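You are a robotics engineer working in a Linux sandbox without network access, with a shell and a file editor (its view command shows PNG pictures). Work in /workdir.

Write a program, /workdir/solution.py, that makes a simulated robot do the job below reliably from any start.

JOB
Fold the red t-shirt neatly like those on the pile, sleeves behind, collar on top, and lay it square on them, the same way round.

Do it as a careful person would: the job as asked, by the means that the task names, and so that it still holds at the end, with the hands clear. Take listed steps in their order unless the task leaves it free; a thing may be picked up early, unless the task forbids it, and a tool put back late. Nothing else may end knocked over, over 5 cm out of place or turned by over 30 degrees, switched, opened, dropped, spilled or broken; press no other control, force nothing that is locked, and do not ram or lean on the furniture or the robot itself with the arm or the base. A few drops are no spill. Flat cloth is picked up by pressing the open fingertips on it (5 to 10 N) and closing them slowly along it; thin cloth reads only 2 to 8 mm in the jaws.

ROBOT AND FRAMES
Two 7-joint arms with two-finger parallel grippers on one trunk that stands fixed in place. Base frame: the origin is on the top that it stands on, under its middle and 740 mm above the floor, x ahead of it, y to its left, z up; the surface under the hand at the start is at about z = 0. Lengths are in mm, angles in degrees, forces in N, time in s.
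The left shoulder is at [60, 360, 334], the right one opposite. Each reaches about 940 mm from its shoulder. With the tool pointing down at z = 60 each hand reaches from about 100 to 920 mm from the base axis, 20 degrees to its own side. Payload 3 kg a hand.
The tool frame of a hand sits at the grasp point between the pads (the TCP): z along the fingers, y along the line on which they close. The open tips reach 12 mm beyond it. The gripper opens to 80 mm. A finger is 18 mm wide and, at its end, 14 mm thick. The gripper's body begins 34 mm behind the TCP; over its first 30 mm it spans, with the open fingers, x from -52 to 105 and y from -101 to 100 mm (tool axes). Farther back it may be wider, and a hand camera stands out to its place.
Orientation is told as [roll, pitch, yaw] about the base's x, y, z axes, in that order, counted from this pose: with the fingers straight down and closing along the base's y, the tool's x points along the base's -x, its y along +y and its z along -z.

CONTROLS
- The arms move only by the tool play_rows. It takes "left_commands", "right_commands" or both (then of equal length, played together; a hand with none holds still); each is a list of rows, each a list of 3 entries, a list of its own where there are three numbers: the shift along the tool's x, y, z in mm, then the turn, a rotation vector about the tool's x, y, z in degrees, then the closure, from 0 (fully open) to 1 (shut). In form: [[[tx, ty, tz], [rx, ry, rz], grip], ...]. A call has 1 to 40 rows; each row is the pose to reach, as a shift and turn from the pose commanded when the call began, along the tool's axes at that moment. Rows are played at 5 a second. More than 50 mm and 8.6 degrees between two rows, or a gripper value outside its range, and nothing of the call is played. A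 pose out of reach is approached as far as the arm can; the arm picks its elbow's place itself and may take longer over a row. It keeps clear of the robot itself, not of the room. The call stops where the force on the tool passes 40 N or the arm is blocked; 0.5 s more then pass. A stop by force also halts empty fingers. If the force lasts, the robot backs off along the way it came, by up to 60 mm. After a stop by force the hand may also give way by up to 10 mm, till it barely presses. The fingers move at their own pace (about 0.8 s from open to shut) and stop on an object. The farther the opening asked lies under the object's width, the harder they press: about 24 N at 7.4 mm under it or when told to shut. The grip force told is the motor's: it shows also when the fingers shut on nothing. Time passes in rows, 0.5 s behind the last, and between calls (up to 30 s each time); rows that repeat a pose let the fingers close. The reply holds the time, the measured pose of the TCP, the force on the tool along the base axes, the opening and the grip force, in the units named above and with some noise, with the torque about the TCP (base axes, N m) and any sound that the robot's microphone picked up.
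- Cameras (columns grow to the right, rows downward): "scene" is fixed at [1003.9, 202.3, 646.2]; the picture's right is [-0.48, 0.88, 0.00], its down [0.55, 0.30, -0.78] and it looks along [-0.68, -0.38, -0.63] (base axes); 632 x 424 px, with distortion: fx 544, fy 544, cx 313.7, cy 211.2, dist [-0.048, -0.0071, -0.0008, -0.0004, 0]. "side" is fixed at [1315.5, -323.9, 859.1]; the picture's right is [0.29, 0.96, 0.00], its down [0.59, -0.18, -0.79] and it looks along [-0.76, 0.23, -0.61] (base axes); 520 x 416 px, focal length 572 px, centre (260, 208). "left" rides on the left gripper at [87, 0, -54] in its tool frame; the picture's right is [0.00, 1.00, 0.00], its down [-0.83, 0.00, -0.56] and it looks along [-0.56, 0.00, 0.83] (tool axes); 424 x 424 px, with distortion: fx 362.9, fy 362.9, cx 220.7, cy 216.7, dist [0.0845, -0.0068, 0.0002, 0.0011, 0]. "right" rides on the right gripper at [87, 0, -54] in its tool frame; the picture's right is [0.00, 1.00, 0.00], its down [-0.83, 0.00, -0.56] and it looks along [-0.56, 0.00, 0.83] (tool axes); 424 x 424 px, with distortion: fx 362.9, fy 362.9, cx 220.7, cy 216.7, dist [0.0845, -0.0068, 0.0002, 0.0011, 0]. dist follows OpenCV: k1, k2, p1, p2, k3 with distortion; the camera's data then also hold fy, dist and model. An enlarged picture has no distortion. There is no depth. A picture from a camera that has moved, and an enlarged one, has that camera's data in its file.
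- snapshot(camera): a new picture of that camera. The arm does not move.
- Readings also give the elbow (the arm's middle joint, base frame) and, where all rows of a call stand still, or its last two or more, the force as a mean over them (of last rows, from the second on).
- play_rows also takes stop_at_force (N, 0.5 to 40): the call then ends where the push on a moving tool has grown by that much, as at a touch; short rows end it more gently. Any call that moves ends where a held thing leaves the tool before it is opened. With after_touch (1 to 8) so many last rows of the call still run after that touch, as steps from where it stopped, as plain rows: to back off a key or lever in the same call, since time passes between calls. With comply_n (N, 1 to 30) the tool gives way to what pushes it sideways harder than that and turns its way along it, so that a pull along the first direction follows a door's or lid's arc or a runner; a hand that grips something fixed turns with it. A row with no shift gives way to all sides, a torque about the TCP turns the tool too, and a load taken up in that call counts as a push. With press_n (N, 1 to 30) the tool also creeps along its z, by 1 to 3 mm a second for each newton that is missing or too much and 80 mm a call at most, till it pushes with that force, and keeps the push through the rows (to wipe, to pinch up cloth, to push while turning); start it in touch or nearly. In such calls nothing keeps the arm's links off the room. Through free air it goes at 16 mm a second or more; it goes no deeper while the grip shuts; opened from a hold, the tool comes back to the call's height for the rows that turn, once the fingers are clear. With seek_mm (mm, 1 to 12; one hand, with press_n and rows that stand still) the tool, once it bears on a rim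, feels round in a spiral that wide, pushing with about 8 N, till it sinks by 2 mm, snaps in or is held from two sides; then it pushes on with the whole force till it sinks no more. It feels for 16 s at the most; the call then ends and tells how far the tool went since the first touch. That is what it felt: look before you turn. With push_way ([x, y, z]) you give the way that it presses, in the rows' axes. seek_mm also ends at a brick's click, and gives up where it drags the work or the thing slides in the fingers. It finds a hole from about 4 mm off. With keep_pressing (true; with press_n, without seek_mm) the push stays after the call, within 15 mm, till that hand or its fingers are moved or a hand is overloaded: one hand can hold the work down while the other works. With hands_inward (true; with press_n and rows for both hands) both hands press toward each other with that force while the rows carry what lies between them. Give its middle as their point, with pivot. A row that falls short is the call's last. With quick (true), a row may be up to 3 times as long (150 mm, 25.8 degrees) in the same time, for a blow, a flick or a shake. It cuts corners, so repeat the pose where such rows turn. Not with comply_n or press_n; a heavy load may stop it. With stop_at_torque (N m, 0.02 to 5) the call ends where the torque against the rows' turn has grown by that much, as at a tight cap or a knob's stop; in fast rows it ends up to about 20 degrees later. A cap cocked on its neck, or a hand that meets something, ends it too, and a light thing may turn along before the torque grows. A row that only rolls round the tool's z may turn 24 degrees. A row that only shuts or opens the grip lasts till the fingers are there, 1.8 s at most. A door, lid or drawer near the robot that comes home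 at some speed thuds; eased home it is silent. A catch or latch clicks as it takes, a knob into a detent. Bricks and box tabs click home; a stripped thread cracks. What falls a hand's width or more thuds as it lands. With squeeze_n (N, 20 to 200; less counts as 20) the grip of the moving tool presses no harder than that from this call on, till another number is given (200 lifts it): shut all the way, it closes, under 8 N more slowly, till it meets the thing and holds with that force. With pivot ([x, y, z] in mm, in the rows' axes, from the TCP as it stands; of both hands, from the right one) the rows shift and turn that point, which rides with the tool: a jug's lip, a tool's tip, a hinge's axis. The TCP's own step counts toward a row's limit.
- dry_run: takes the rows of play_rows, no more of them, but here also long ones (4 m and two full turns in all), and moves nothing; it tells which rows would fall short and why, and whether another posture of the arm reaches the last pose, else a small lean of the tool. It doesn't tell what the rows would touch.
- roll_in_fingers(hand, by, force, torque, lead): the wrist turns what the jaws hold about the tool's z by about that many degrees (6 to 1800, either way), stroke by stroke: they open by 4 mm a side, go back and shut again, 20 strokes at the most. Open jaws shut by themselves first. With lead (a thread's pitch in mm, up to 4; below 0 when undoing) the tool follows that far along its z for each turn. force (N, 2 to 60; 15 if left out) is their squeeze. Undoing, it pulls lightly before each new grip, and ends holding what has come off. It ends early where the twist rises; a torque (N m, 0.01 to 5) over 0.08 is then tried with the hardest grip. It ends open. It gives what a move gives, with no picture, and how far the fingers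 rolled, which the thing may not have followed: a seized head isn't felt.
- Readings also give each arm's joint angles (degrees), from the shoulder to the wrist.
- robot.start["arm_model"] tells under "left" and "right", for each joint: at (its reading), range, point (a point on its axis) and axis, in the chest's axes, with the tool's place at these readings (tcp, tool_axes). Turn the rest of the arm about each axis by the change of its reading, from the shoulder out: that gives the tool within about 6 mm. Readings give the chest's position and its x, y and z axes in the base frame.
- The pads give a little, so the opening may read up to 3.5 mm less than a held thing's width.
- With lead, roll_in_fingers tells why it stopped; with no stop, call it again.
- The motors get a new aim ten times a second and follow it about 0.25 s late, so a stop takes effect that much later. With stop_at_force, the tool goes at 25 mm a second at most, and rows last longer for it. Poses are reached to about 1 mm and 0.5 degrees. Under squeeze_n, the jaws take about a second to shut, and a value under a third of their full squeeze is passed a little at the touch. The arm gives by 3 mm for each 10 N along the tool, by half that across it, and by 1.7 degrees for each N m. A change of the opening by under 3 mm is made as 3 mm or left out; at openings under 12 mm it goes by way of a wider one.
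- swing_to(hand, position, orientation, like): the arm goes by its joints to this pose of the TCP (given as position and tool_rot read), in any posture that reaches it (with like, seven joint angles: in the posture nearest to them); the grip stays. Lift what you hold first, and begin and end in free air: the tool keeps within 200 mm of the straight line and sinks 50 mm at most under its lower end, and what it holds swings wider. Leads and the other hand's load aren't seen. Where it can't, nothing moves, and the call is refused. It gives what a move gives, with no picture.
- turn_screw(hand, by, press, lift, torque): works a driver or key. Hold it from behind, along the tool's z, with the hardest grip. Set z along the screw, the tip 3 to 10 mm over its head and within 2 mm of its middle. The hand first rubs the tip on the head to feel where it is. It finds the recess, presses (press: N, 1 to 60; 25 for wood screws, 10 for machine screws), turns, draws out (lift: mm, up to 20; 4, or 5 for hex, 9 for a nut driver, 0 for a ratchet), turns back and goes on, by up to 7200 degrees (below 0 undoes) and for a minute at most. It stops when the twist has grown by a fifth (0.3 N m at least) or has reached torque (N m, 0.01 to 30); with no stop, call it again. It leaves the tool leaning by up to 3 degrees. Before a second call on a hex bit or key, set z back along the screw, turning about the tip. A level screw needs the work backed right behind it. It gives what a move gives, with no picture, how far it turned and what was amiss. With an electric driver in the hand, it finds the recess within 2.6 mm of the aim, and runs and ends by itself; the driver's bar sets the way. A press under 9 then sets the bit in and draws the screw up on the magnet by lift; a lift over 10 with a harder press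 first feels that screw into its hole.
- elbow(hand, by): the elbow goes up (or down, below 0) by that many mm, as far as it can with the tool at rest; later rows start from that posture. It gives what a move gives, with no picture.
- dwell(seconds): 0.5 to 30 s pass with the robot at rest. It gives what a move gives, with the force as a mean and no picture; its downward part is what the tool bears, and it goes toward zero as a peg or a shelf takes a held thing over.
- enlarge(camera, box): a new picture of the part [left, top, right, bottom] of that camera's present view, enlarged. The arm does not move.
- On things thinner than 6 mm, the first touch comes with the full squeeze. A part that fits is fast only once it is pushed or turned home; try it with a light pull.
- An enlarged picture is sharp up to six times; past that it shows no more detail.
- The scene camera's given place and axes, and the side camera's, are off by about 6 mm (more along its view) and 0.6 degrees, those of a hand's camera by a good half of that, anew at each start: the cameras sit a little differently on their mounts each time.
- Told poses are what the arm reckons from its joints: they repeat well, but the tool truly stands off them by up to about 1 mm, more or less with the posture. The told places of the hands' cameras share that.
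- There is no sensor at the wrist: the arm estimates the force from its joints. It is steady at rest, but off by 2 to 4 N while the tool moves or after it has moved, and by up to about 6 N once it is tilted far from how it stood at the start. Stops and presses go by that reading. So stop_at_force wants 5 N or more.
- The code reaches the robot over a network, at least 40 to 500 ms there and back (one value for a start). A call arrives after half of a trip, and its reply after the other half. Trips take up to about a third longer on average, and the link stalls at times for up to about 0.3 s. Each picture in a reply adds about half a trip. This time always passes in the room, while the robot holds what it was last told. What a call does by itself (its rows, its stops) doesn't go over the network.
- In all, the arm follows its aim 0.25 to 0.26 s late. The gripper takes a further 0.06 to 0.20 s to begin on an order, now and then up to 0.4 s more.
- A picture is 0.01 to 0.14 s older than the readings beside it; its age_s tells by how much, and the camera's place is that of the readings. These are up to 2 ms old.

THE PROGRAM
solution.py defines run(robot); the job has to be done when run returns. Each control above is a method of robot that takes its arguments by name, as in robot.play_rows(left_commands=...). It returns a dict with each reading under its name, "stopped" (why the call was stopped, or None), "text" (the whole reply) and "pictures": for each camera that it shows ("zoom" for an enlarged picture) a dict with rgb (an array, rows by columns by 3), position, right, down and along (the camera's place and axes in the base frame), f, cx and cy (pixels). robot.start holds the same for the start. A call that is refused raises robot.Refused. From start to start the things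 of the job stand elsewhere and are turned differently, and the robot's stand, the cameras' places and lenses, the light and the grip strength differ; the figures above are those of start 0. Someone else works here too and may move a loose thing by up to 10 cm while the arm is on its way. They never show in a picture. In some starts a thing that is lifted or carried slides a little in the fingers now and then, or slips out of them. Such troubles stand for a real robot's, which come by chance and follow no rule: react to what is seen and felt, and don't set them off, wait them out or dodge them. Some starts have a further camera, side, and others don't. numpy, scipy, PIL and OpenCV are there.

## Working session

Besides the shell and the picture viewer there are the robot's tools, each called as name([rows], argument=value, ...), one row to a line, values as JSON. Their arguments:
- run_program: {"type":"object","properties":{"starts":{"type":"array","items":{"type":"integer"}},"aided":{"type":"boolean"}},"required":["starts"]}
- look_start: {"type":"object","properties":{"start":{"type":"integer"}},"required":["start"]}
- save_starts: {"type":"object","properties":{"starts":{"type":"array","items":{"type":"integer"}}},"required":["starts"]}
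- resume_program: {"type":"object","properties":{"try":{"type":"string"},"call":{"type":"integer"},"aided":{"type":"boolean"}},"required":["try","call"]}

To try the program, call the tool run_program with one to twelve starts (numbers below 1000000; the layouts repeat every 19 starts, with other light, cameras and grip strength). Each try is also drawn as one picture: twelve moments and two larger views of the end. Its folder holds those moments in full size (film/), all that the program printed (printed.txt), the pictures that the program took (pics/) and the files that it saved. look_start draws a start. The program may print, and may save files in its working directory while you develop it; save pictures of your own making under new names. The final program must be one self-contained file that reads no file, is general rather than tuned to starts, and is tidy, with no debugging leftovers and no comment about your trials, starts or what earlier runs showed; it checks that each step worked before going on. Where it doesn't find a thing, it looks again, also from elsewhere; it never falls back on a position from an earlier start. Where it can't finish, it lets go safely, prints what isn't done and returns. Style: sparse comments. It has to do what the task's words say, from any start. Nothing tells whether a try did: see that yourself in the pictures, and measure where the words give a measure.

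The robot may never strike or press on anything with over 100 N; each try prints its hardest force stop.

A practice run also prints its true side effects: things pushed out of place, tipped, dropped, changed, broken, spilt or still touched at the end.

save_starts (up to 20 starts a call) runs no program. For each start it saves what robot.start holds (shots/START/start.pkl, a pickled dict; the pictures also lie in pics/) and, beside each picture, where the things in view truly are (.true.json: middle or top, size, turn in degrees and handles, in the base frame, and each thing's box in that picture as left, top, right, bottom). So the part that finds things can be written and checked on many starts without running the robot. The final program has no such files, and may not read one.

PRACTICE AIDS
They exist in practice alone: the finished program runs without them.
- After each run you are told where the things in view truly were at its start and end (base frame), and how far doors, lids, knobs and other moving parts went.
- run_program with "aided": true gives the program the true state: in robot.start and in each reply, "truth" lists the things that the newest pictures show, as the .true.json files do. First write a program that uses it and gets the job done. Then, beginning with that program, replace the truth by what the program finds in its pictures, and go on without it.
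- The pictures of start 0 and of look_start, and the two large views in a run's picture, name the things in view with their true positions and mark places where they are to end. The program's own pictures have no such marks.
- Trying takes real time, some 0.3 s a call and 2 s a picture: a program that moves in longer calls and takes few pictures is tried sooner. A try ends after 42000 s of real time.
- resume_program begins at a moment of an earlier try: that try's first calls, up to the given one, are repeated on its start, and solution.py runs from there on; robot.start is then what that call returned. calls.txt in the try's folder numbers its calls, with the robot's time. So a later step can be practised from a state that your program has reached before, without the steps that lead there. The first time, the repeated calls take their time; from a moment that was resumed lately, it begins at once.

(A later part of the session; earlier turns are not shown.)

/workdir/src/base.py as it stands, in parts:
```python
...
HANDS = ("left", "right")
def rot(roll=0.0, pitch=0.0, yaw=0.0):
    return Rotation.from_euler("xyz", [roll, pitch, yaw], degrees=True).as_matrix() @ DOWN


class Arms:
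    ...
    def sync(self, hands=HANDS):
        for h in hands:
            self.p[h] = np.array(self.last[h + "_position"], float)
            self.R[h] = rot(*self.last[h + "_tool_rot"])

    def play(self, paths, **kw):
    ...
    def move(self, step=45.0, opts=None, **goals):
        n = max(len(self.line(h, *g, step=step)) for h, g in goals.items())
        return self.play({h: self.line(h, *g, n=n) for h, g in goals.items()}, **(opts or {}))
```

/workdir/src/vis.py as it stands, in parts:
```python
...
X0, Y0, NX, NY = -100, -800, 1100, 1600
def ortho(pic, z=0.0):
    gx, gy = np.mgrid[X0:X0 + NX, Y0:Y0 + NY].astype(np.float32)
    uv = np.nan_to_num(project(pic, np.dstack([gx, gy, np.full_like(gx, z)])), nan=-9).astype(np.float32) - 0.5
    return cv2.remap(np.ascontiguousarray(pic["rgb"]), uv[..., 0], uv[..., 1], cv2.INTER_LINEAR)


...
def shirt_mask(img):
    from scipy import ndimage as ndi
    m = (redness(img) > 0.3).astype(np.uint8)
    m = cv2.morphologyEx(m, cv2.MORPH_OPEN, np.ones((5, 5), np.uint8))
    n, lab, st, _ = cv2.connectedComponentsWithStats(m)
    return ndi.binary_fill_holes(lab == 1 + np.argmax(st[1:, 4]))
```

run_program(starts=[0,1,3,4], aided=true)

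```text
start 0: the program ran to its end; ended at 24 s after 11 calls; force stops 0; side effects: kid tee is still touched; picture: runs/003_start0/film.png
truly, at the start (base frame, mm): small red t-shirt middle [596.0, -58.0, 22.0], its own corners (two of the hem, then the upper outer ends) [[541.0, -66.0, 3.0], [601.0, -54.0, 2.0], [610.0, -127.0, 1.0], [586.0, 64.0, 2.0]], the middle of its top edge [650.0, -38.0, 2.0], 22% lying open; folded blue t-shirt middle [618.0, -447.0, 31.0], turned 1.0 degrees; folded green t-shirt middle [615.0, -449.0, 10.0], turned -1.0 degrees; green lead middle [395.0, 328.0, 11.0]; yellow lead middle [395.0, -388.0, 11.0]; red lead middle [395.0, -472.0, 11.0]; lead board middle [365.0, 370.0, 4.0], turned -90.0 degrees; cable board middle [365.0, -430.0, 4.0], turned -90.0 degrees; blue lead middle [395.0, 412.0, 11.0]; green plug middle [274.0, 307.0, 15.0], turned -90.0 degrees; green plug middle [274.0, 349.0, 15.0], turned -90.0 degrees; yellow plug middle [274.0, -367.0, 15.0], turned -90.0 degrees; blue plug middle [272.0, 391.0, 15.0], turned -90.0 degrees; yellow plug middle [274.0, -409.0, 15.0], turned -90.0 degrees
truly, at the end (base frame, mm): small red t-shirt middle [427.0, -31.0, 504.0], its own corners (two of the hem, then the upper outer ends) [[437.0, -19.0, 322.0], [445.0, -93.0, 269.0], [389.0, 23.0, 444.0], [381.0, 35.0, 567.0]], the middle of its top edge [439.0, -23.0, 684.0], 11% lying open; blue lead middle [395.0, 412.0, 11.0]; lead board middle [365.0, 370.0, 4.0], turned -90.0 degrees; green lead middle [395.0, 328.0, 11.0]; blue plug middle [272.0, 433.0, 15.0], turned -90.0 degrees; blue plug middle [272.0, 391.0, 15.0], turned -90.0 degrees; green plug middle [274.0, 349.0, 15.0],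 turned -90.0 degrees; green plug middle [274.0, 307.0, 15.0], turned -90.0 degrees
== down real 15 08:20:23 clock 7.5 None [('left', [449.7, 480.1, 300.2], 79.9, [-1.2, 1.1, 0.6]), ('right', [683.5, -59.4, 18.4], 40.0, [1.7, -1.6, 8.3])] [[541.0, -67.0, 3.0], [601.0, -54.0, 2.0], [610.0, -127.0, 1.0], [586.0, 64.0, 1.0]] [650.0, -37.0, 2.0] 0.22
== shut real 106 08:21:54 clock 15.7 None [('left', [449.7, 480.1, 300.2], 79.9, [-1.2, 1.2, 0.7]), ('right', [684.1, -59.6, 18.4], 8.5, [1.7, -2.9, 6.0])] [[541.0, -67.0, 2.0], [601.0, -53.0, 2.0], [614.0, -126.0, 1.0], [586.0, 65.0, 1.0]] [651.0, -44.0, 3.0] 0.21
== up real 177 08:23:05 clock 21.4 None [('left', [449.7, 480.1, 300.1], 79.9, [-0.6, 0.7, 0.9]), ('right', [454.8, -32.6, 706.4], 4.8, [2.0, 0.8, -0.5])] [[436.0, -19.0, 322.0], [446.0, -91.0, 269.0], [388.0, 22.0, 444.0], [380.0, 34.0, 568.0]] [439.0, -23.0, 684.0] 0.11
== snap real 181 08:23:08 clock None None [('left', None, None, None), ('right', None, None, None)] [[437.0, -21.0, 322.0], [448.0, -93.0, 269.0], [389.0, 22.0, 443.0], [382.0, 34.0, 567.0]] [439.0, -23.0, 684.0] 0.11
== snap real 184 08:23:11 clock None None [('left', None, None, None), ('right', None, None, None)] [[439.0, -21.0, 322.0], [448.0, -94.0, 269.0], [391.0, 21.0, 443.0], [382.0, 34.0, 567.0]] [440.0, -23.0, 684.0] 0.11
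== dw real 197 08:23:25 clock 22.8 None [('left', [449.7, 480.2, 300.1], 79.9, [-0.7, 0.7, 0.8]), ('right', [454.9, -32.5, 706.1], 4.8, [1.7, 0.4, -0.4])] [[438.0, -20.0, 322.0], [447.0, -94.0, 269.0], [390.0, 22.0, 443.0], [382.0, 34.0, 567.0]] [440.0, -23.0, 684.0] 0.11
== dw real 211 08:23:39 clock 23.9 None [('left', [449.7, 480.2, 300.1], 79.9, [-0.7, 0.7, 0.8]), ('right', [454.9, -32.5, 706.1], 4.8, [1.7, 0.3, -0.3])] [[437.0, -20.0, 322.0], [446.0, -93.0, 269.0], [390.0, 23.0, 444.0], [381.0, 35.0, 567.0]] [439.0, -23.0, 684.0] 0.11
== snap real 213 08:23:40 clock None None [('left', None, None, None), ('right', None, None, None)] [[437.0, -20.0, 322.0], [446.0, -93.0, 269.0], [390.0, 23.0, 444.0], [381.0, 35.0, 567.0]] [439.0, -23.0, 684.0] 0.11

start 1: the program ran to its end; ended at 24 s after 11 calls; force stops 0; side effects: kid tee is still touched; picture: runs/003_start1/film.png
truly, at the start (base frame, mm): small red t-shirt middle [573.0, 31.0, 22.0], its own corners (two of the hem, then the upper outer ends) [[526.0, 1.0, 3.0], [576.0, 37.0, 2.0], [614.0, -26.0, 1.0], [514.0, 139.0, 2.0]], the middle of its top edge [614.0, 72.0, 2.0], 22% lying open; folded blue t-shirt middle [618.0, -347.0, 31.0], turned 1.0 degrees; folded green t-shirt middle [615.0, -349.0, 10.0], turned -1.0 degrees; yellow lead middle [395.0, -288.0, 11.0]; red lead middle [395.0, -372.0, 11.0]; green lead middle [395.0, 428.0, 11.0]; cable board middle [365.0, -330.0, 4.0], turned -90.0 degrees
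truly, at the end (base frame, mm): small red t-shirt middle [465.0, 73.0, 450.0], its own corners (two of the hem, then the upper outer ends) [[489.0, 8.0, 465.0], [491.0, 107.0, 295.0], [425.0, 45.0, 236.0], [452.0, 75.0, 627.0]], the middle of its top edge [483.0, 57.0, 369.0], 11% lying open; blue lead middle [395.0, 512.0, 11.0]; green lead middle [395.0, 428.0, 11.0]; lead board middle [365.0, 470.0, 4.0], turned -90.0 degrees; blue plug middle [272.0, 491.0, 15.0], turned -90.0 degrees; green plug middle [274.0, 449.0, 15.0], turned -90.0 degrees; blue plug middle [272.0, 533.0, 15.0], turned -90.0 degrees; green plug middle [274.0, 407.0, 15.0], turned -90.0 degrees
== down real 16 08:20:21 clock 7.8 None [('left', [450.2, 480.1, 300.7], 79.9, [0.1, -0.4, -1.5]), ('right', [516.5, 119.1, 19.2], 39.9, [-2.3, -2.0, 5.7])] [[526.0, 1.0, 2.0], [576.0, 38.0, 2.0], [614.0, -26.0, 1.0], [515.0, 137.0, 1.0]] [614.0, 72.0, 2.0] 0.22
== shut real 98 08:21:43 clock 15.3 None [('left', [450.3, 480.1, 300.7], 79.9, [0.2, -0.4, -1.5]), ('right', [516.7, 119.3, 18.4], 6.3, [0.8, -0.2, 6.1])] [[525.0, 1.0, 2.0], [576.0, 37.0, 2.0], [614.0, -26.0, 1.0], [510.0, 129.0, 6.0]] [613.0, 72.0, 2.0] 0.22
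== up real 151 08:22:37 clock 20.2 None [('left', [450.3, 480.2, 300.6], 79.9, [0.4, -1.2, -2.1]), ('right', [461.9, 73.4, 640.8], 2.3, [-3.2, 0.6, -4.6])] [[490.0, 6.0, 466.0], [495.0, 102.0, 294.0], [424.0, 46.0, 236.0], [452.0, 75.0, 627.0]] [485.0, 54.0, 370.0] 0.11
== snap real 156 08:22:41 clock None None [('left', None, None, None), ('right', None, None, None)] [[490.0, 9.0, 465.0], [494.0, 109.0, 295.0], [432.0, 42.0, 236.0], [452.0, 75.0, 627.0]] [485.0, 58.0, 370.0] 0.1
== snap real 161 08:22:46 clock None None [('left', None, None, None), ('right', None, None, None)] [[491.0, 9.0, 465.0], [487.0, 110.0, 294.0], [426.0, 42.0, 237.0], [452.0, 75.0, 627.0]] [483.0, 58.0, 369.0] 0.11
== dw real 175 08:23:01 clock 22.1 None [('left', [450.3, 480.1, 300.6], 79.9, [0.4, -0.9, -2.2]), ('right', [461.9, 73.7, 640.5], 2.3, [-3.1, 0.8, -4.0])] [[489.0, 8.0, 465.0], [491.0, 107.0, 295.0], [425.0, 44.0, 236.0], [452.0, 75.0, 627.0]] [483.0, 57.0, 369.0] 0.11
== dw real 189 08:23:15 clock 23.3 None [('left', [450.3, 480.1, 300.6], 79.9, [0.4, -1.1, -2.1]), ('right', [461.9, 73.7, 640.5], 2.3, [-3.2, 0.7, -4.0])] [[489.0, 8.0, 465.0], [491.0, 107.0, 295.0], [426.0, 45.0, 236.0], [452.0, 75.0, 627.0]] [483.0, 57.0, 369.0] 0.1
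== snap real 192 08:23:18 clock None None [('left', None, None, None), ('right', None, None, None)] [[489.0, 8.0, 465.0], [491.0, 107.0, 295.0], [425.0, 45.0, 236.0], [452.0, 75.0, 627.0]] [483.0, 57.0, 369.0] 0.11

start 3: the program ran to its end; ended at 25 s after 11 calls; force stops 0; side effects: kid tee is still touched; picture: runs/003_start3/film.png
truly, at the start (base frame, mm): small red t-shirt middle [569.0, -19.0, 22.0], its own corners (two of the hem, then the upper outer ends) [[519.0, -44.0, 3.0], [573.0, -13.0, 2.0], [604.0, -80.0, 1.0], [521.0, 94.0, 2.0]], the middle of its top edge [614.0, 17.0, 2.0], 22% lying open; folded blue t-shirt middle [568.0, -447.0, 31.0], turned 1.0 degrees; yellow lead middle [345.0, -388.0, 11.0]; folded green t-shirt middle [565.0, -449.0, 10.0], turned -1.0 degrees; cable board middle [315.0, -430.0, 4.0], turned -90.0 degrees; red lead middle [345.0, -472.0, 11.0]; yellow plug middle [224.0, -367.0, 15.0], turned -90.0 degrees; green lead middle [345.0, 328.0, 11.0]; yellow plug middle [224.0, -409.0, 15.0], turned -90.0 degrees; blue lead middle [345.0, 412.0, 11.0]; red plug middle [224.0, -451.0, 15.0], turned -90.0 degrees; lead board middle [315.0, 370.0, 4.0], turned -90.0 degrees; red plug middle [224.0, -493.0, 15.0], turned -90.0 degrees
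truly, at the end (base frame, mm): small red t-shirt middle [480.0, -33.0, 482.0], its own corners (two of the hem, then the upper outer ends) [[412.0, -57.0, 623.0], [450.0, -112.0, 554.0], [480.0, -103.0, 320.0], [406.0, -34.0, 339.0]], the middle of its top edge [497.0, -4.0, 316.0], 11% lying open; blue lead middle [345.0, 412.0, 11.0]; green lead middle [345.0, 328.0, 11.0]; lead board middle [315.0, 370.0, 4.0], turned -90.0 degrees; blue plug middle [222.0, 433.0, 15.0], turned -90.0 degrees; blue plug middle [222.0, 391.0, 15.0], turned -90.0 degrees; green plug middle [224.0, 349.0, 15.0], turned -90.0 degrees; green plug middle [224.0, 307.0, 15.0], turned -90.0 degrees
== down real 13 08:20:21 clock 7.2 None [('left', [449.4, 479.9, 300.1], 80.0, [2.5, 4.7, -0.3]), ('right', [484.1, -35.4, 17.1], 40.0, [0.3, 0.8, 2.7])] [[519.0, -45.0, 2.0], [573.0, -13.0, 2.0], [604.0, -80.0, 1.0], [521.0, 94.0, 1.0]] [614.0, 17.0, 2.0] 0.22
== shut real 100 08:21:47 clock 15.1 None [('left', [449.4, 479.9, 300.1], 80.0, [2.7, 4.7, -0.3]), ('right', [483.9, -35.2, 17.0], 5.0, [1.7, -0.5, 6.0])] [[519.0, -40.0, 2.0], [573.0, -13.0, 2.0], [604.0, -80.0, 1.0], [519.0, 94.0, 2.0]] [614.0, 17.0, 2.0] 0.21
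== up real 156 08:22:44 clock 20.4 None [('left', [449.4, 479.9, 300.1], 80.0, [2.0, 5.4, -0.2]), ('right', [452.0, -32.7, 708.5], 3.6, [-1.0, 0.2, 0.6])] [[412.0, -57.0, 623.0], [452.0, -114.0, 556.0], [480.0, -106.0, 320.0], [404.0, -40.0, 340.0]] [493.0, -5.0, 316.0] 0.11
== snap real 162 08:22:49 clock None None [('left', None, None, None), ('right', None, None, None)] [[412.0, -60.0, 625.0], [451.0, -115.0, 556.0], [468.0, -108.0, 321.0], [395.0, -43.0, 342.0]] [482.0, -9.0, 316.0] 0.11
== snap real 167 08:22:55 clock None None [('left', None, None, None), ('right', None, None, None)] [[413.0, -56.0, 622.0], [450.0, -110.0, 553.0], [486.0, -100.0, 319.0], [413.0, -27.0, 338.0]] [507.0, -1.0, 317.0] 0.12
== dw real 181 08:23:09 clock 22.8 None [('left', [449.4, 479.9, 300.0], 80.0, [1.9, 5.4, -0.2]), ('right', [452.3, -32.5, 708.3], 3.6, [-1.0, 0.0, 0.6])] [[412.0, -59.0, 624.0], [451.0, -114.0, 555.0], [473.0, -107.0, 320.0], [399.0, -41.0, 341.0]] [488.0, -7.0, 316.0] 0.11
== dw real 193 08:23:21 clock 24.2 None [('left', [449.4, 479.9, 300.0], 80.0, [2.0, 5.4, -0.3]), ('right', [452.3, -32.5, 708.3], 3.6, [-0.9, 0.2, 0.6])] [[412.0, -58.0, 624.0], [450.0, -113.0, 555.0], [478.0, -105.0, 320.0], [405.0, -37.0, 340.0]] [495.0, -6.0, 316.0] 0.11
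== snap real 196 08:23:24 clock None None [('left', None, None, None), ('right', None, None, None)] [[413.0, -57.0, 623.0], [451.0, -112.0, 554.0], [484.0, -103.0, 320.0], [409.0, -35.0, 339.0]] [500.0, -3.0, 317.0] 0.11

start 4: the program ran to its end; ended at 23 s after 11 calls; force stops 0; side effects: kid tee is still touched; picture: runs/003_start4/film.png
truly, at the start (base frame, mm): small red t-shirt middle [557.0, -6.0, 22.0], its own corners (two of the hem, then the upper outer ends) [[502.0, -11.0, 3.0], [563.0, -2.0, 2.0], [567.0, -76.0, 1.0], [555.0, 117.0, 2.0]], the middle of its top edge [612.0, 11.0, 2.0], 22% lying open; green lead middle [395.0, 378.0, 11.0]; yellow lead middle [395.0, -338.0, 11.0]; lead board middle [365.0, 420.0, 4.0], turned -90.0 degrees; blue lead middle [395.0, 462.0, 11.0]; folded blue t-shirt middle [618.0, -397.0, 31.0], turned 1.0 degrees; green plug middle [274.0, 357.0, 15.0], turned -90.0 degrees; cable board middle [365.0, -380.0, 4.0], turned -90.0 degrees; folded green t-shirt middle [615.0, -399.0, 10.0], turned -1.0 degrees; yellow plug middle [274.0, -317.0, 15.0], turned -90.0 degrees; red lead middle [395.0, -422.0, 11.0]; green plug middle [274.0, 399.0, 15.0], turned -90.0 degrees; yellow plug middle [274.0, -359.0, 15.0], turned -90.0 degrees; blue plug middle [272.0, 441.0, 15.0], turned -90.0 degrees
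truly, at the end (base frame, mm): small red t-shirt middle [486.0, 12.0, 554.0], its own corners (two of the hem, then the upper outer ends) [[478.0, 43.0, 425.0], [483.0, -4.0, 606.0], [401.0, 41.0, 567.0], [519.0, -2.0, 337.0]], the middle of its top edge [474.0, -7.0, 488.0], 12% lying open; blue lead middle [395.0, 462.0, 11.0]; green lead middle [395.0, 378.0, 11.0]; lead board middle [365.0, 420.0, 4.0], turned -90.0 degrees; blue plug middle [272.0, 483.0, 15.0], turned -90.0 degrees; blue plug middle [272.0, 441.0, 15.0], turned -90.0 degrees; green plug middle [274.0, 399.0, 15.0], turned -90.0 degrees; green plug middle [274.0, 357.0, 15.0], turned -90.0 degrees
== down real 18 08:20:25 clock 7.3 None [('left', [449.8, 480.4, 300.0], 79.9, [-1.4, 0.4, 2.2]), ('right', [536.4, -72.8, 20.4], 40.1, [-1.0, -1.4, 9.4])] [[499.0, -10.0, 2.0], [563.0, -2.0, 2.0], [568.0, -75.0, 1.0], [555.0, 116.0, 1.0]] [612.0, 10.0, 2.0] 0.22
== shut real 133 08:22:21 clock 14.7 None [('left', [449.9, 480.4, 300.0], 79.9, [-1.4, 0.4, 2.2]), ('right', [535.6, -72.8, 20.9], 8.2, [-0.9, 0.5, 5.5])] [[499.0, -10.0, 2.0], [563.0, -2.0, 1.0], [562.0, -74.0, 1.0], [555.0, 116.0, 1.0]] [612.0, 9.0, 3.0] 0.21
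== up real 208 08:23:35 clock 19.8 None [('left', [450.0, 480.3, 299.9], 79.9, [0.6, 1.1, 1.1]), ('right', [454.9, 13.3, 683.9], 7.5, [-1.0, 0.2, -2.2])] [[477.0, 45.0, 426.0], [482.0, -4.0, 606.0], [400.0, 41.0, 567.0], [517.0, 1.0, 337.0]] [474.0, -6.0, 488.0] 0.12
== snap real 212 08:23:39 clock None None [('left', None, None, None), ('right', None, None, None)] [[477.0, 44.0, 425.0], [482.0, -4.0, 606.0], [402.0, 41.0, 567.0], [520.0, -1.0, 337.0]] [473.0, -6.0, 488.0] 0.12
== snap real 215 08:23:43 clock None None [('left', None, None, None), ('right', None, None, None)] [[478.0, 42.0, 425.0], [483.0, -5.0, 606.0], [401.0, 41.0, 567.0], [520.0, -4.0, 337.0]] [475.0, -8.0, 488.0] 0.12
== dw real 228 08:23:55 clock 21.4 None [('left', [450.0, 480.2, 299.9], 79.9, [0.5, 1.1, 1.2]), ('right', [455.1, 13.3, 683.6], 7.5, [-1.1, 0.2, -2.3])] [[478.0, 43.0, 425.0], [483.0, -4.0, 606.0], [402.0, 41.0, 567.0], [519.0, -1.0, 337.0]] [474.0, -6.0, 488.0] 0.12
== dw real 238 08:24:06 clock 22.7 None [('left', [450.0, 480.2, 299.9], 79.9, [0.5, 1.1, 1.3]), ('right', [455.1, 13.3, 683.6], 7.5, [-1.1, 0.1, -2.2])] [[478.0, 43.0, 425.0], [483.0, -4.0, 606.0], [401.0, 41.0, 567.0], [519.0, -2.0, 337.0]] [474.0, -7.0, 488.0] 0.12
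== snap real 240 08:24:08 clock None None [('left', None, None, None), ('right', None, None, None)] [[478.0, 43.0, 425.0], [483.0, -4.0, 606.0], [401.0, 41.0, 567.0], [519.0, -2.0, 337.0]] [474.0, -7.0, 488.0] 0.12
```

```bash
cd /workdir; ls runs/003_start0/pics; python3 -c "
import cv2,numpy as np,glob
r1=[];r2=[]
for s in [0,1,3,4]:
    d=f'runs/003_start{s}/pics/'
    r1.append(cv2.imread(sorted(glob.glob(d+'*left.png'))[-1]))
    r2.append(cv2.resize(cv2.imread(sorted(glob.glob(d+'*side.png'))[-1]),(424,340)))
cv2.imwrite('w/a.png',np.vstack([np.hstack(r1),np.hstack(r2)]))
"
```

```text
000_left.json
000_left.png
000_right.json
000_right.png
000_scene.json
000_scene.png
000_side.json
000_side.png
010_left.json
010_left.png
011_side.json
011_side.png
014_left.json
014_left.png
```

View /workdir/w/a.png

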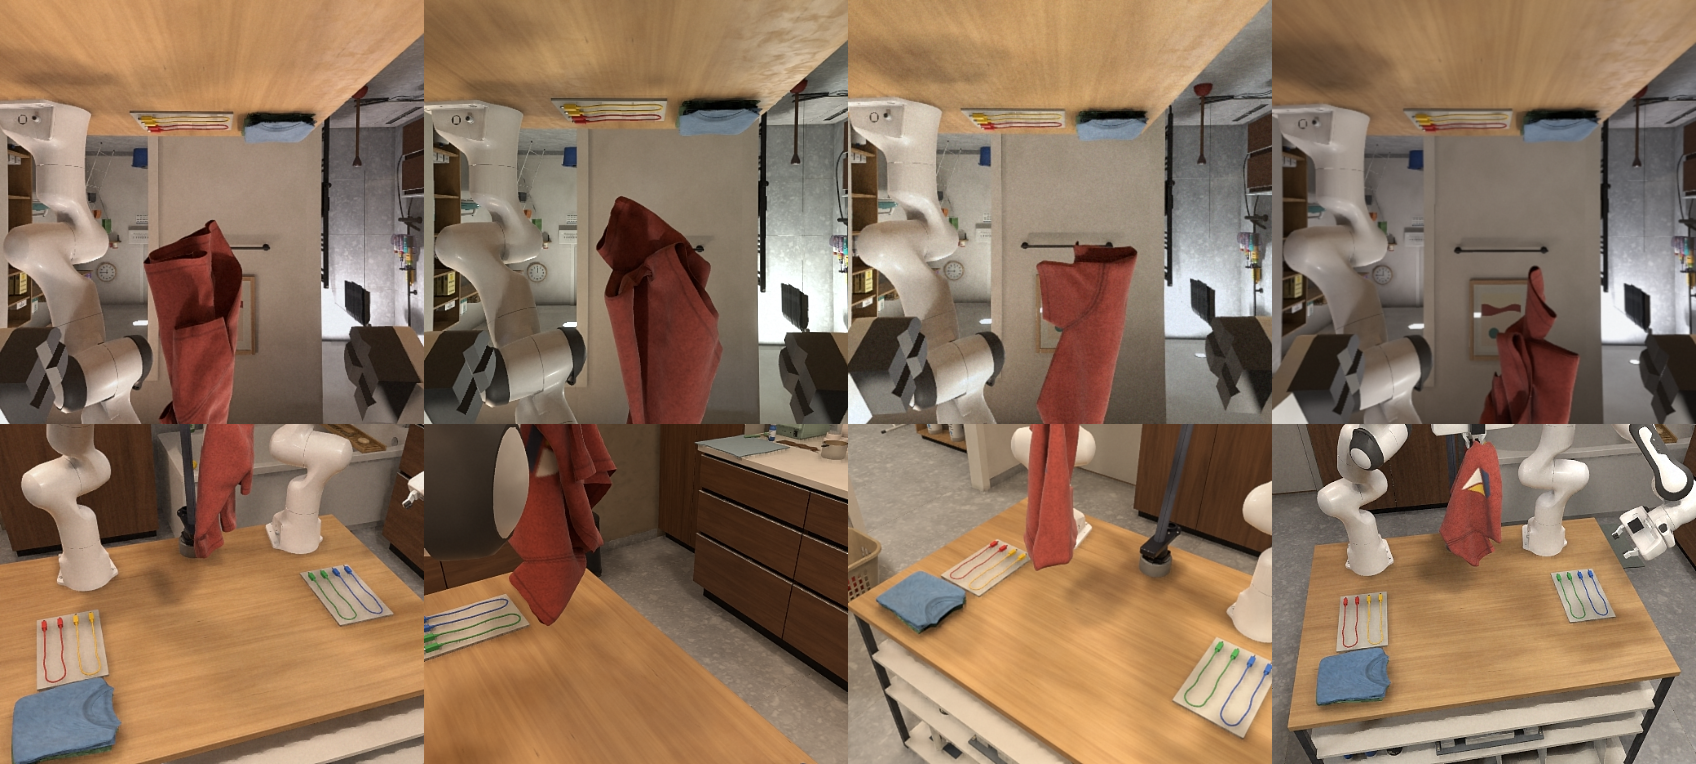

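```bash
cd /workdir && cat > src/dbg.py <<'E'

import os, pickle, json
T0 = time.time()
LOG = open('log.txt', 'a')
SEQ = [0]
def tru(r):
    t = [t for t in r.get('truth', []) if 'red t' in t['name']]
    return t[0] if t else None
def log(*a):
    print(*a, file=LOG, flush=True)
def ri(v):
    return None if v is None else np.round(np.array(v, float)).astype(int).tolist()
def show(tag, r):
    t = tru(r) or {}
    extra = [l for l in r['text'].split('\n') if not l.startswith(('left_', 'right_', 'clock', 'chest', 'left joints', 'right joints', 'taken'))]
    log('==', tag, 'real', round(time.time() - T0), 't', r.get('clock'), [(r.get(h + '_position'), r.get(h + '_grip_width'), ri(r.get(h + '_ft_force'))) for h in HANDS if h + '_position' in r], ri(t.get('own_corners')), ri(t.get('neck')), t.get('lies_open'), t.get('top_z'), extra or '')
    return r
def save(tag, img, r=None, pts=()):
    im = np.ascontiguousarray(img[:, :, ::-1]).copy()
    SEQ[0] += 1
    cv2.imwrite(f'o{SEQ[0]:02d}_{tag}_raw.png', im)
    t = tru(r) if r else None
    if t:
        json.dump(t, open(f'o{SEQ[0]:02d}_{tag}.json', 'w'))
        for n, q in zip(['H1', 'H2', 'S2', 'S1', 'N'], t['own_corners'] + [t['neck']]):
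            c = (int(q[1] - Y0), int(q[0] - X0))
            cv2.circle(im, c, 4, (0, 255, 255), -1)
            cv2.putText(im, n, c, 0, 0.8, (0, 255, 255), 2)
    for q in pts:
        cv2.circle(im, (int(q[1] - Y0), int(q[0] - X0)), 6, (0, 255, 0), 2)
    cv2.imwrite(f'v{SEQ[0]:02d}_{tag}.jpg', im)
E
cat > src/exp.py <<'E'

SH = {'left': np.array([60, 360.]), 'right': np.array([60, -360.])}
PARK = {'left': [330, 400, 330], 'right': [330, -400, 330]}
def unit(v): return np.asarray(v, float) / np.linalg.norm(v)
def yaw_for(h, xy, d):
    az = np.degrees(np.arctan2(*(np.array(xy) - SH[h])[::-1])) + (30 if h == 'right' else -30)
    y = np.degrees(np.arctan2(d[1], d[0])) - 90
    return az + (y - az + 90) % 180 - 90

def pinch(a, goals, w=30, mode=0):
    g0 = 1 - w / 80
    a.move(**{h: ([*xy, 110], rot(0, 0, yaw), g0) for h, (xy, yaw) in goals.items()})
    show('down', a.move(step=32, **{h: ([*xy, 16 if mode else 13],) for h, (xy, yaw) in goals.items()}))
    if mode == 0:
        show('shut0', a.play({h: [(a.p[h], a.R[h], 1)] for h in goals}))
    elif mode == 1:
        show('shut1', a.play({h: [(a.p[h], a.R[h], g) for g in [g0, 1]] for h in goals}, press_n=7))
    else:
        show('shut2', a.play({h: [(a.p[h], a.R[h], g) for g in [g0 + 0.06, g0 + 0.12, g0 + 0.2, 1]] for h in goals}, press_n=7))

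def look(a, c, tag, h='left'):
    o = 'right' if h == 'left' else 'left'
    a.move(**{h: ([c[0] + 41 + 20, c[1], 570], rot(0, 34, 0), 0), o: (PARK[o], rot())})
    r = a.robot.snapshot(camera=h)
    show('look', r)
    img = ortho(r['pictures'][h], 5)
    save(tag, img, r)
    a.move(**{h: (PARK[h], rot())})
    return shirt_mask(img), tru(r)

def release(a, hs):
    a.play({h: [(a.p[h], a.R[h], 0.55)] + [(a.p[h] + [0, 0, z], a.R[h], 0.55) for z in (20, 60, 105)] for h in hs})

def shake(a, hs, kind, d=(1, 0, 0)):
    if kind == 0: return
    v = np.array([0, 0, -100.]) if kind == 1 else np.array(d) * 100.
    show('shake', a.play({h: [(a.p[h] + v * k, a.R[h], 1) for k in [1, 0, 1, 0, 1, 0, 0]] for h in hs}, quick=True))

def hang1(a, h, tail, head, kind):
    a.move(**{h: (a.p[h] + [0, 0, 90],)})
    d = unit(np.array(head) - tail)
    R = rot(0, 0, yaw_for(h, (np.array(head) + tail) / 2, d))
    show('up', a.move(**{h: ([*tail, 560], R)}))
    a.sync([h])
    shake(a, [h], kind)
    a.robot.snapshot(camera='side')
    show('lay', a.move(step=40, **{h: ([*head, 22],)}))
    release(a, [h])

def hang2(a, c, span, kind):
    a.move(**{h: (a.p[h] + [0, 0, 130],) for h in HANDS})
    pose = lambda x, z, s: {h: ([x, c[1] + sg * s / 2, z], rot(0, 0, -90 * sg)) for h, sg in zip(HANDS, (1, -1))}
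    show('up', a.move(**pose(c[0] + 100, 480, span)))
    show('stretch', a.move(**pose(c[0] + 100, 480, 560), opts=dict(stop_at_force=5)))
    span = a.p['left'][1] - a.p['right'][1] - 15
    show('up', a.move(**pose(c[0] + 200, 480, span)))
    shake(a, HANDS, kind, (-1, 0, 0))
    a.robot.snapshot(camera='side')
    show('lay', a.move(step=40, **pose(c[0] - 230, 22, span)))
    release(a, HANDS)

def tip(mask, frm):
    P = np.argwhere(mask) + [X0, Y0]
    q = P[np.argmax(np.linalg.norm(P - frm, axis=1))]
    return inward(mask, q)
def inward(mask, q):
    P = np.argwhere(mask) + [X0, Y0]
    q = np.array(q[:2], float)
    d = unit(P[np.linalg.norm(P - q, axis=1) < 50].mean(0) - q)
    return q + 22 * d, d

def run(robot):
    s = int(os.getcwd().split('start')[-1])
    i = [0, 1, 3, 4, 5, 11, 12, 14, 15, 16, 19, 23].index(s)
    off = {0: (0, 0), 1: (0, 100), 3: (-50, 0), 4: (0, 50), 5: (-50, 50), 11: (0, 50), 12: (-50, 0), 14: (0, -50), 15: (0, -50), 16: (0, 100)}[s % 19]
    C = np.array([430, -30]) + off
    a = Arms(robot)
    t = tru(robot.start)
    c = np.array(t['centre'][:2])
    k = 1 if i < 4 else [0, 0, 1, 1, 2, 2, 0, 1][i - 4]
    kind = 1 + i % 2
    mode = i % 3
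    log('k', k, 'kind', kind, 'mode', mode)
    q = np.array(t['corners'][k][:2])
    d = unit(q - c)
    a.move(left=(PARK['left'],))
    pinch(a, {'right': (q - 22 * d, yaw_for('right', q, d))}, mode=mode)
    tail, head = np.array([260, min(C[1] + 180, 200)]), C + [170, -220]
    hang1(a, 'right', tail, head, kind)
    mask, t = look(a, C, 'lay1')
    if i < 4:
        pts = [inward(mask, q)[0] for q in t['own_corners'][2:]]
    else:
        q, d = tip(mask, head)
        pinch(a, {'right': (q, yaw_for('right', q, d))}, mode=mode)
        hang1(a, 'right', tail, head, kind)
        mask, t = look(a, C, 'lay2')
        q, d = tip(mask, head)
        pts = [q, tip(mask, q)[0]]
    pts.sort(key=lambda p: -p[1])
    e = unit(pts[0] - pts[1])
    ang = np.degrees(np.arctan2(e[1], e[0]))
    pinch(a, {'left': (pts[0], ang - 180), 'right': (pts[1], ang)}, mode=mode)
    hang2(a, C, np.linalg.norm(pts[0] - pts[1]) - 20, kind)
    mask, t = look(a, C, 'lay3')
E
cat src/base.py src/vis.py src/dbg.py src/exp.py > solution.py
cat > w/sheet.py <<'E'
import sys,glob,cv2,numpy as np,re
run=sys.argv[1]; sc=float(sys.argv[2]) if len(sys.argv)>2 else 0.4
cols=int(sys.argv[3]) if len(sys.argv)>3 else 6
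pat=sys.argv[4] if len(sys.argv)>4 else 'v*.jpg'
tiles=[]
for d in sorted(glob.glob(f'/workdir/runs/{run}*'),key=lambda d:[int(x) for x in re.findall(r'\d+',d)]):
    for f in sorted(glob.glob(d+'/'+pat)):
        im=cv2.imread(f)
        if im.shape[0]==1100: im=im[130:900,400:1170]
        im=cv2.resize(im,(int(770*sc),int(770*sc)),interpolation=cv2.INTER_AREA)
        cv2.putText(im,d.split('start')[-1]+' '+f.split('/')[-1][1:-4],(3,16),0,0.55,(255,255,255),2)
        tiles.append(im)
while len(tiles)%cols: tiles.append(tiles[0]*0)
cv2.imwrite('/workdir/w/a.jpg',np.vstack([np.hstack(tiles[i:i+cols]) for i in range(0,len(tiles),cols)]),[1,92])
E
```

```text
(no output)
```

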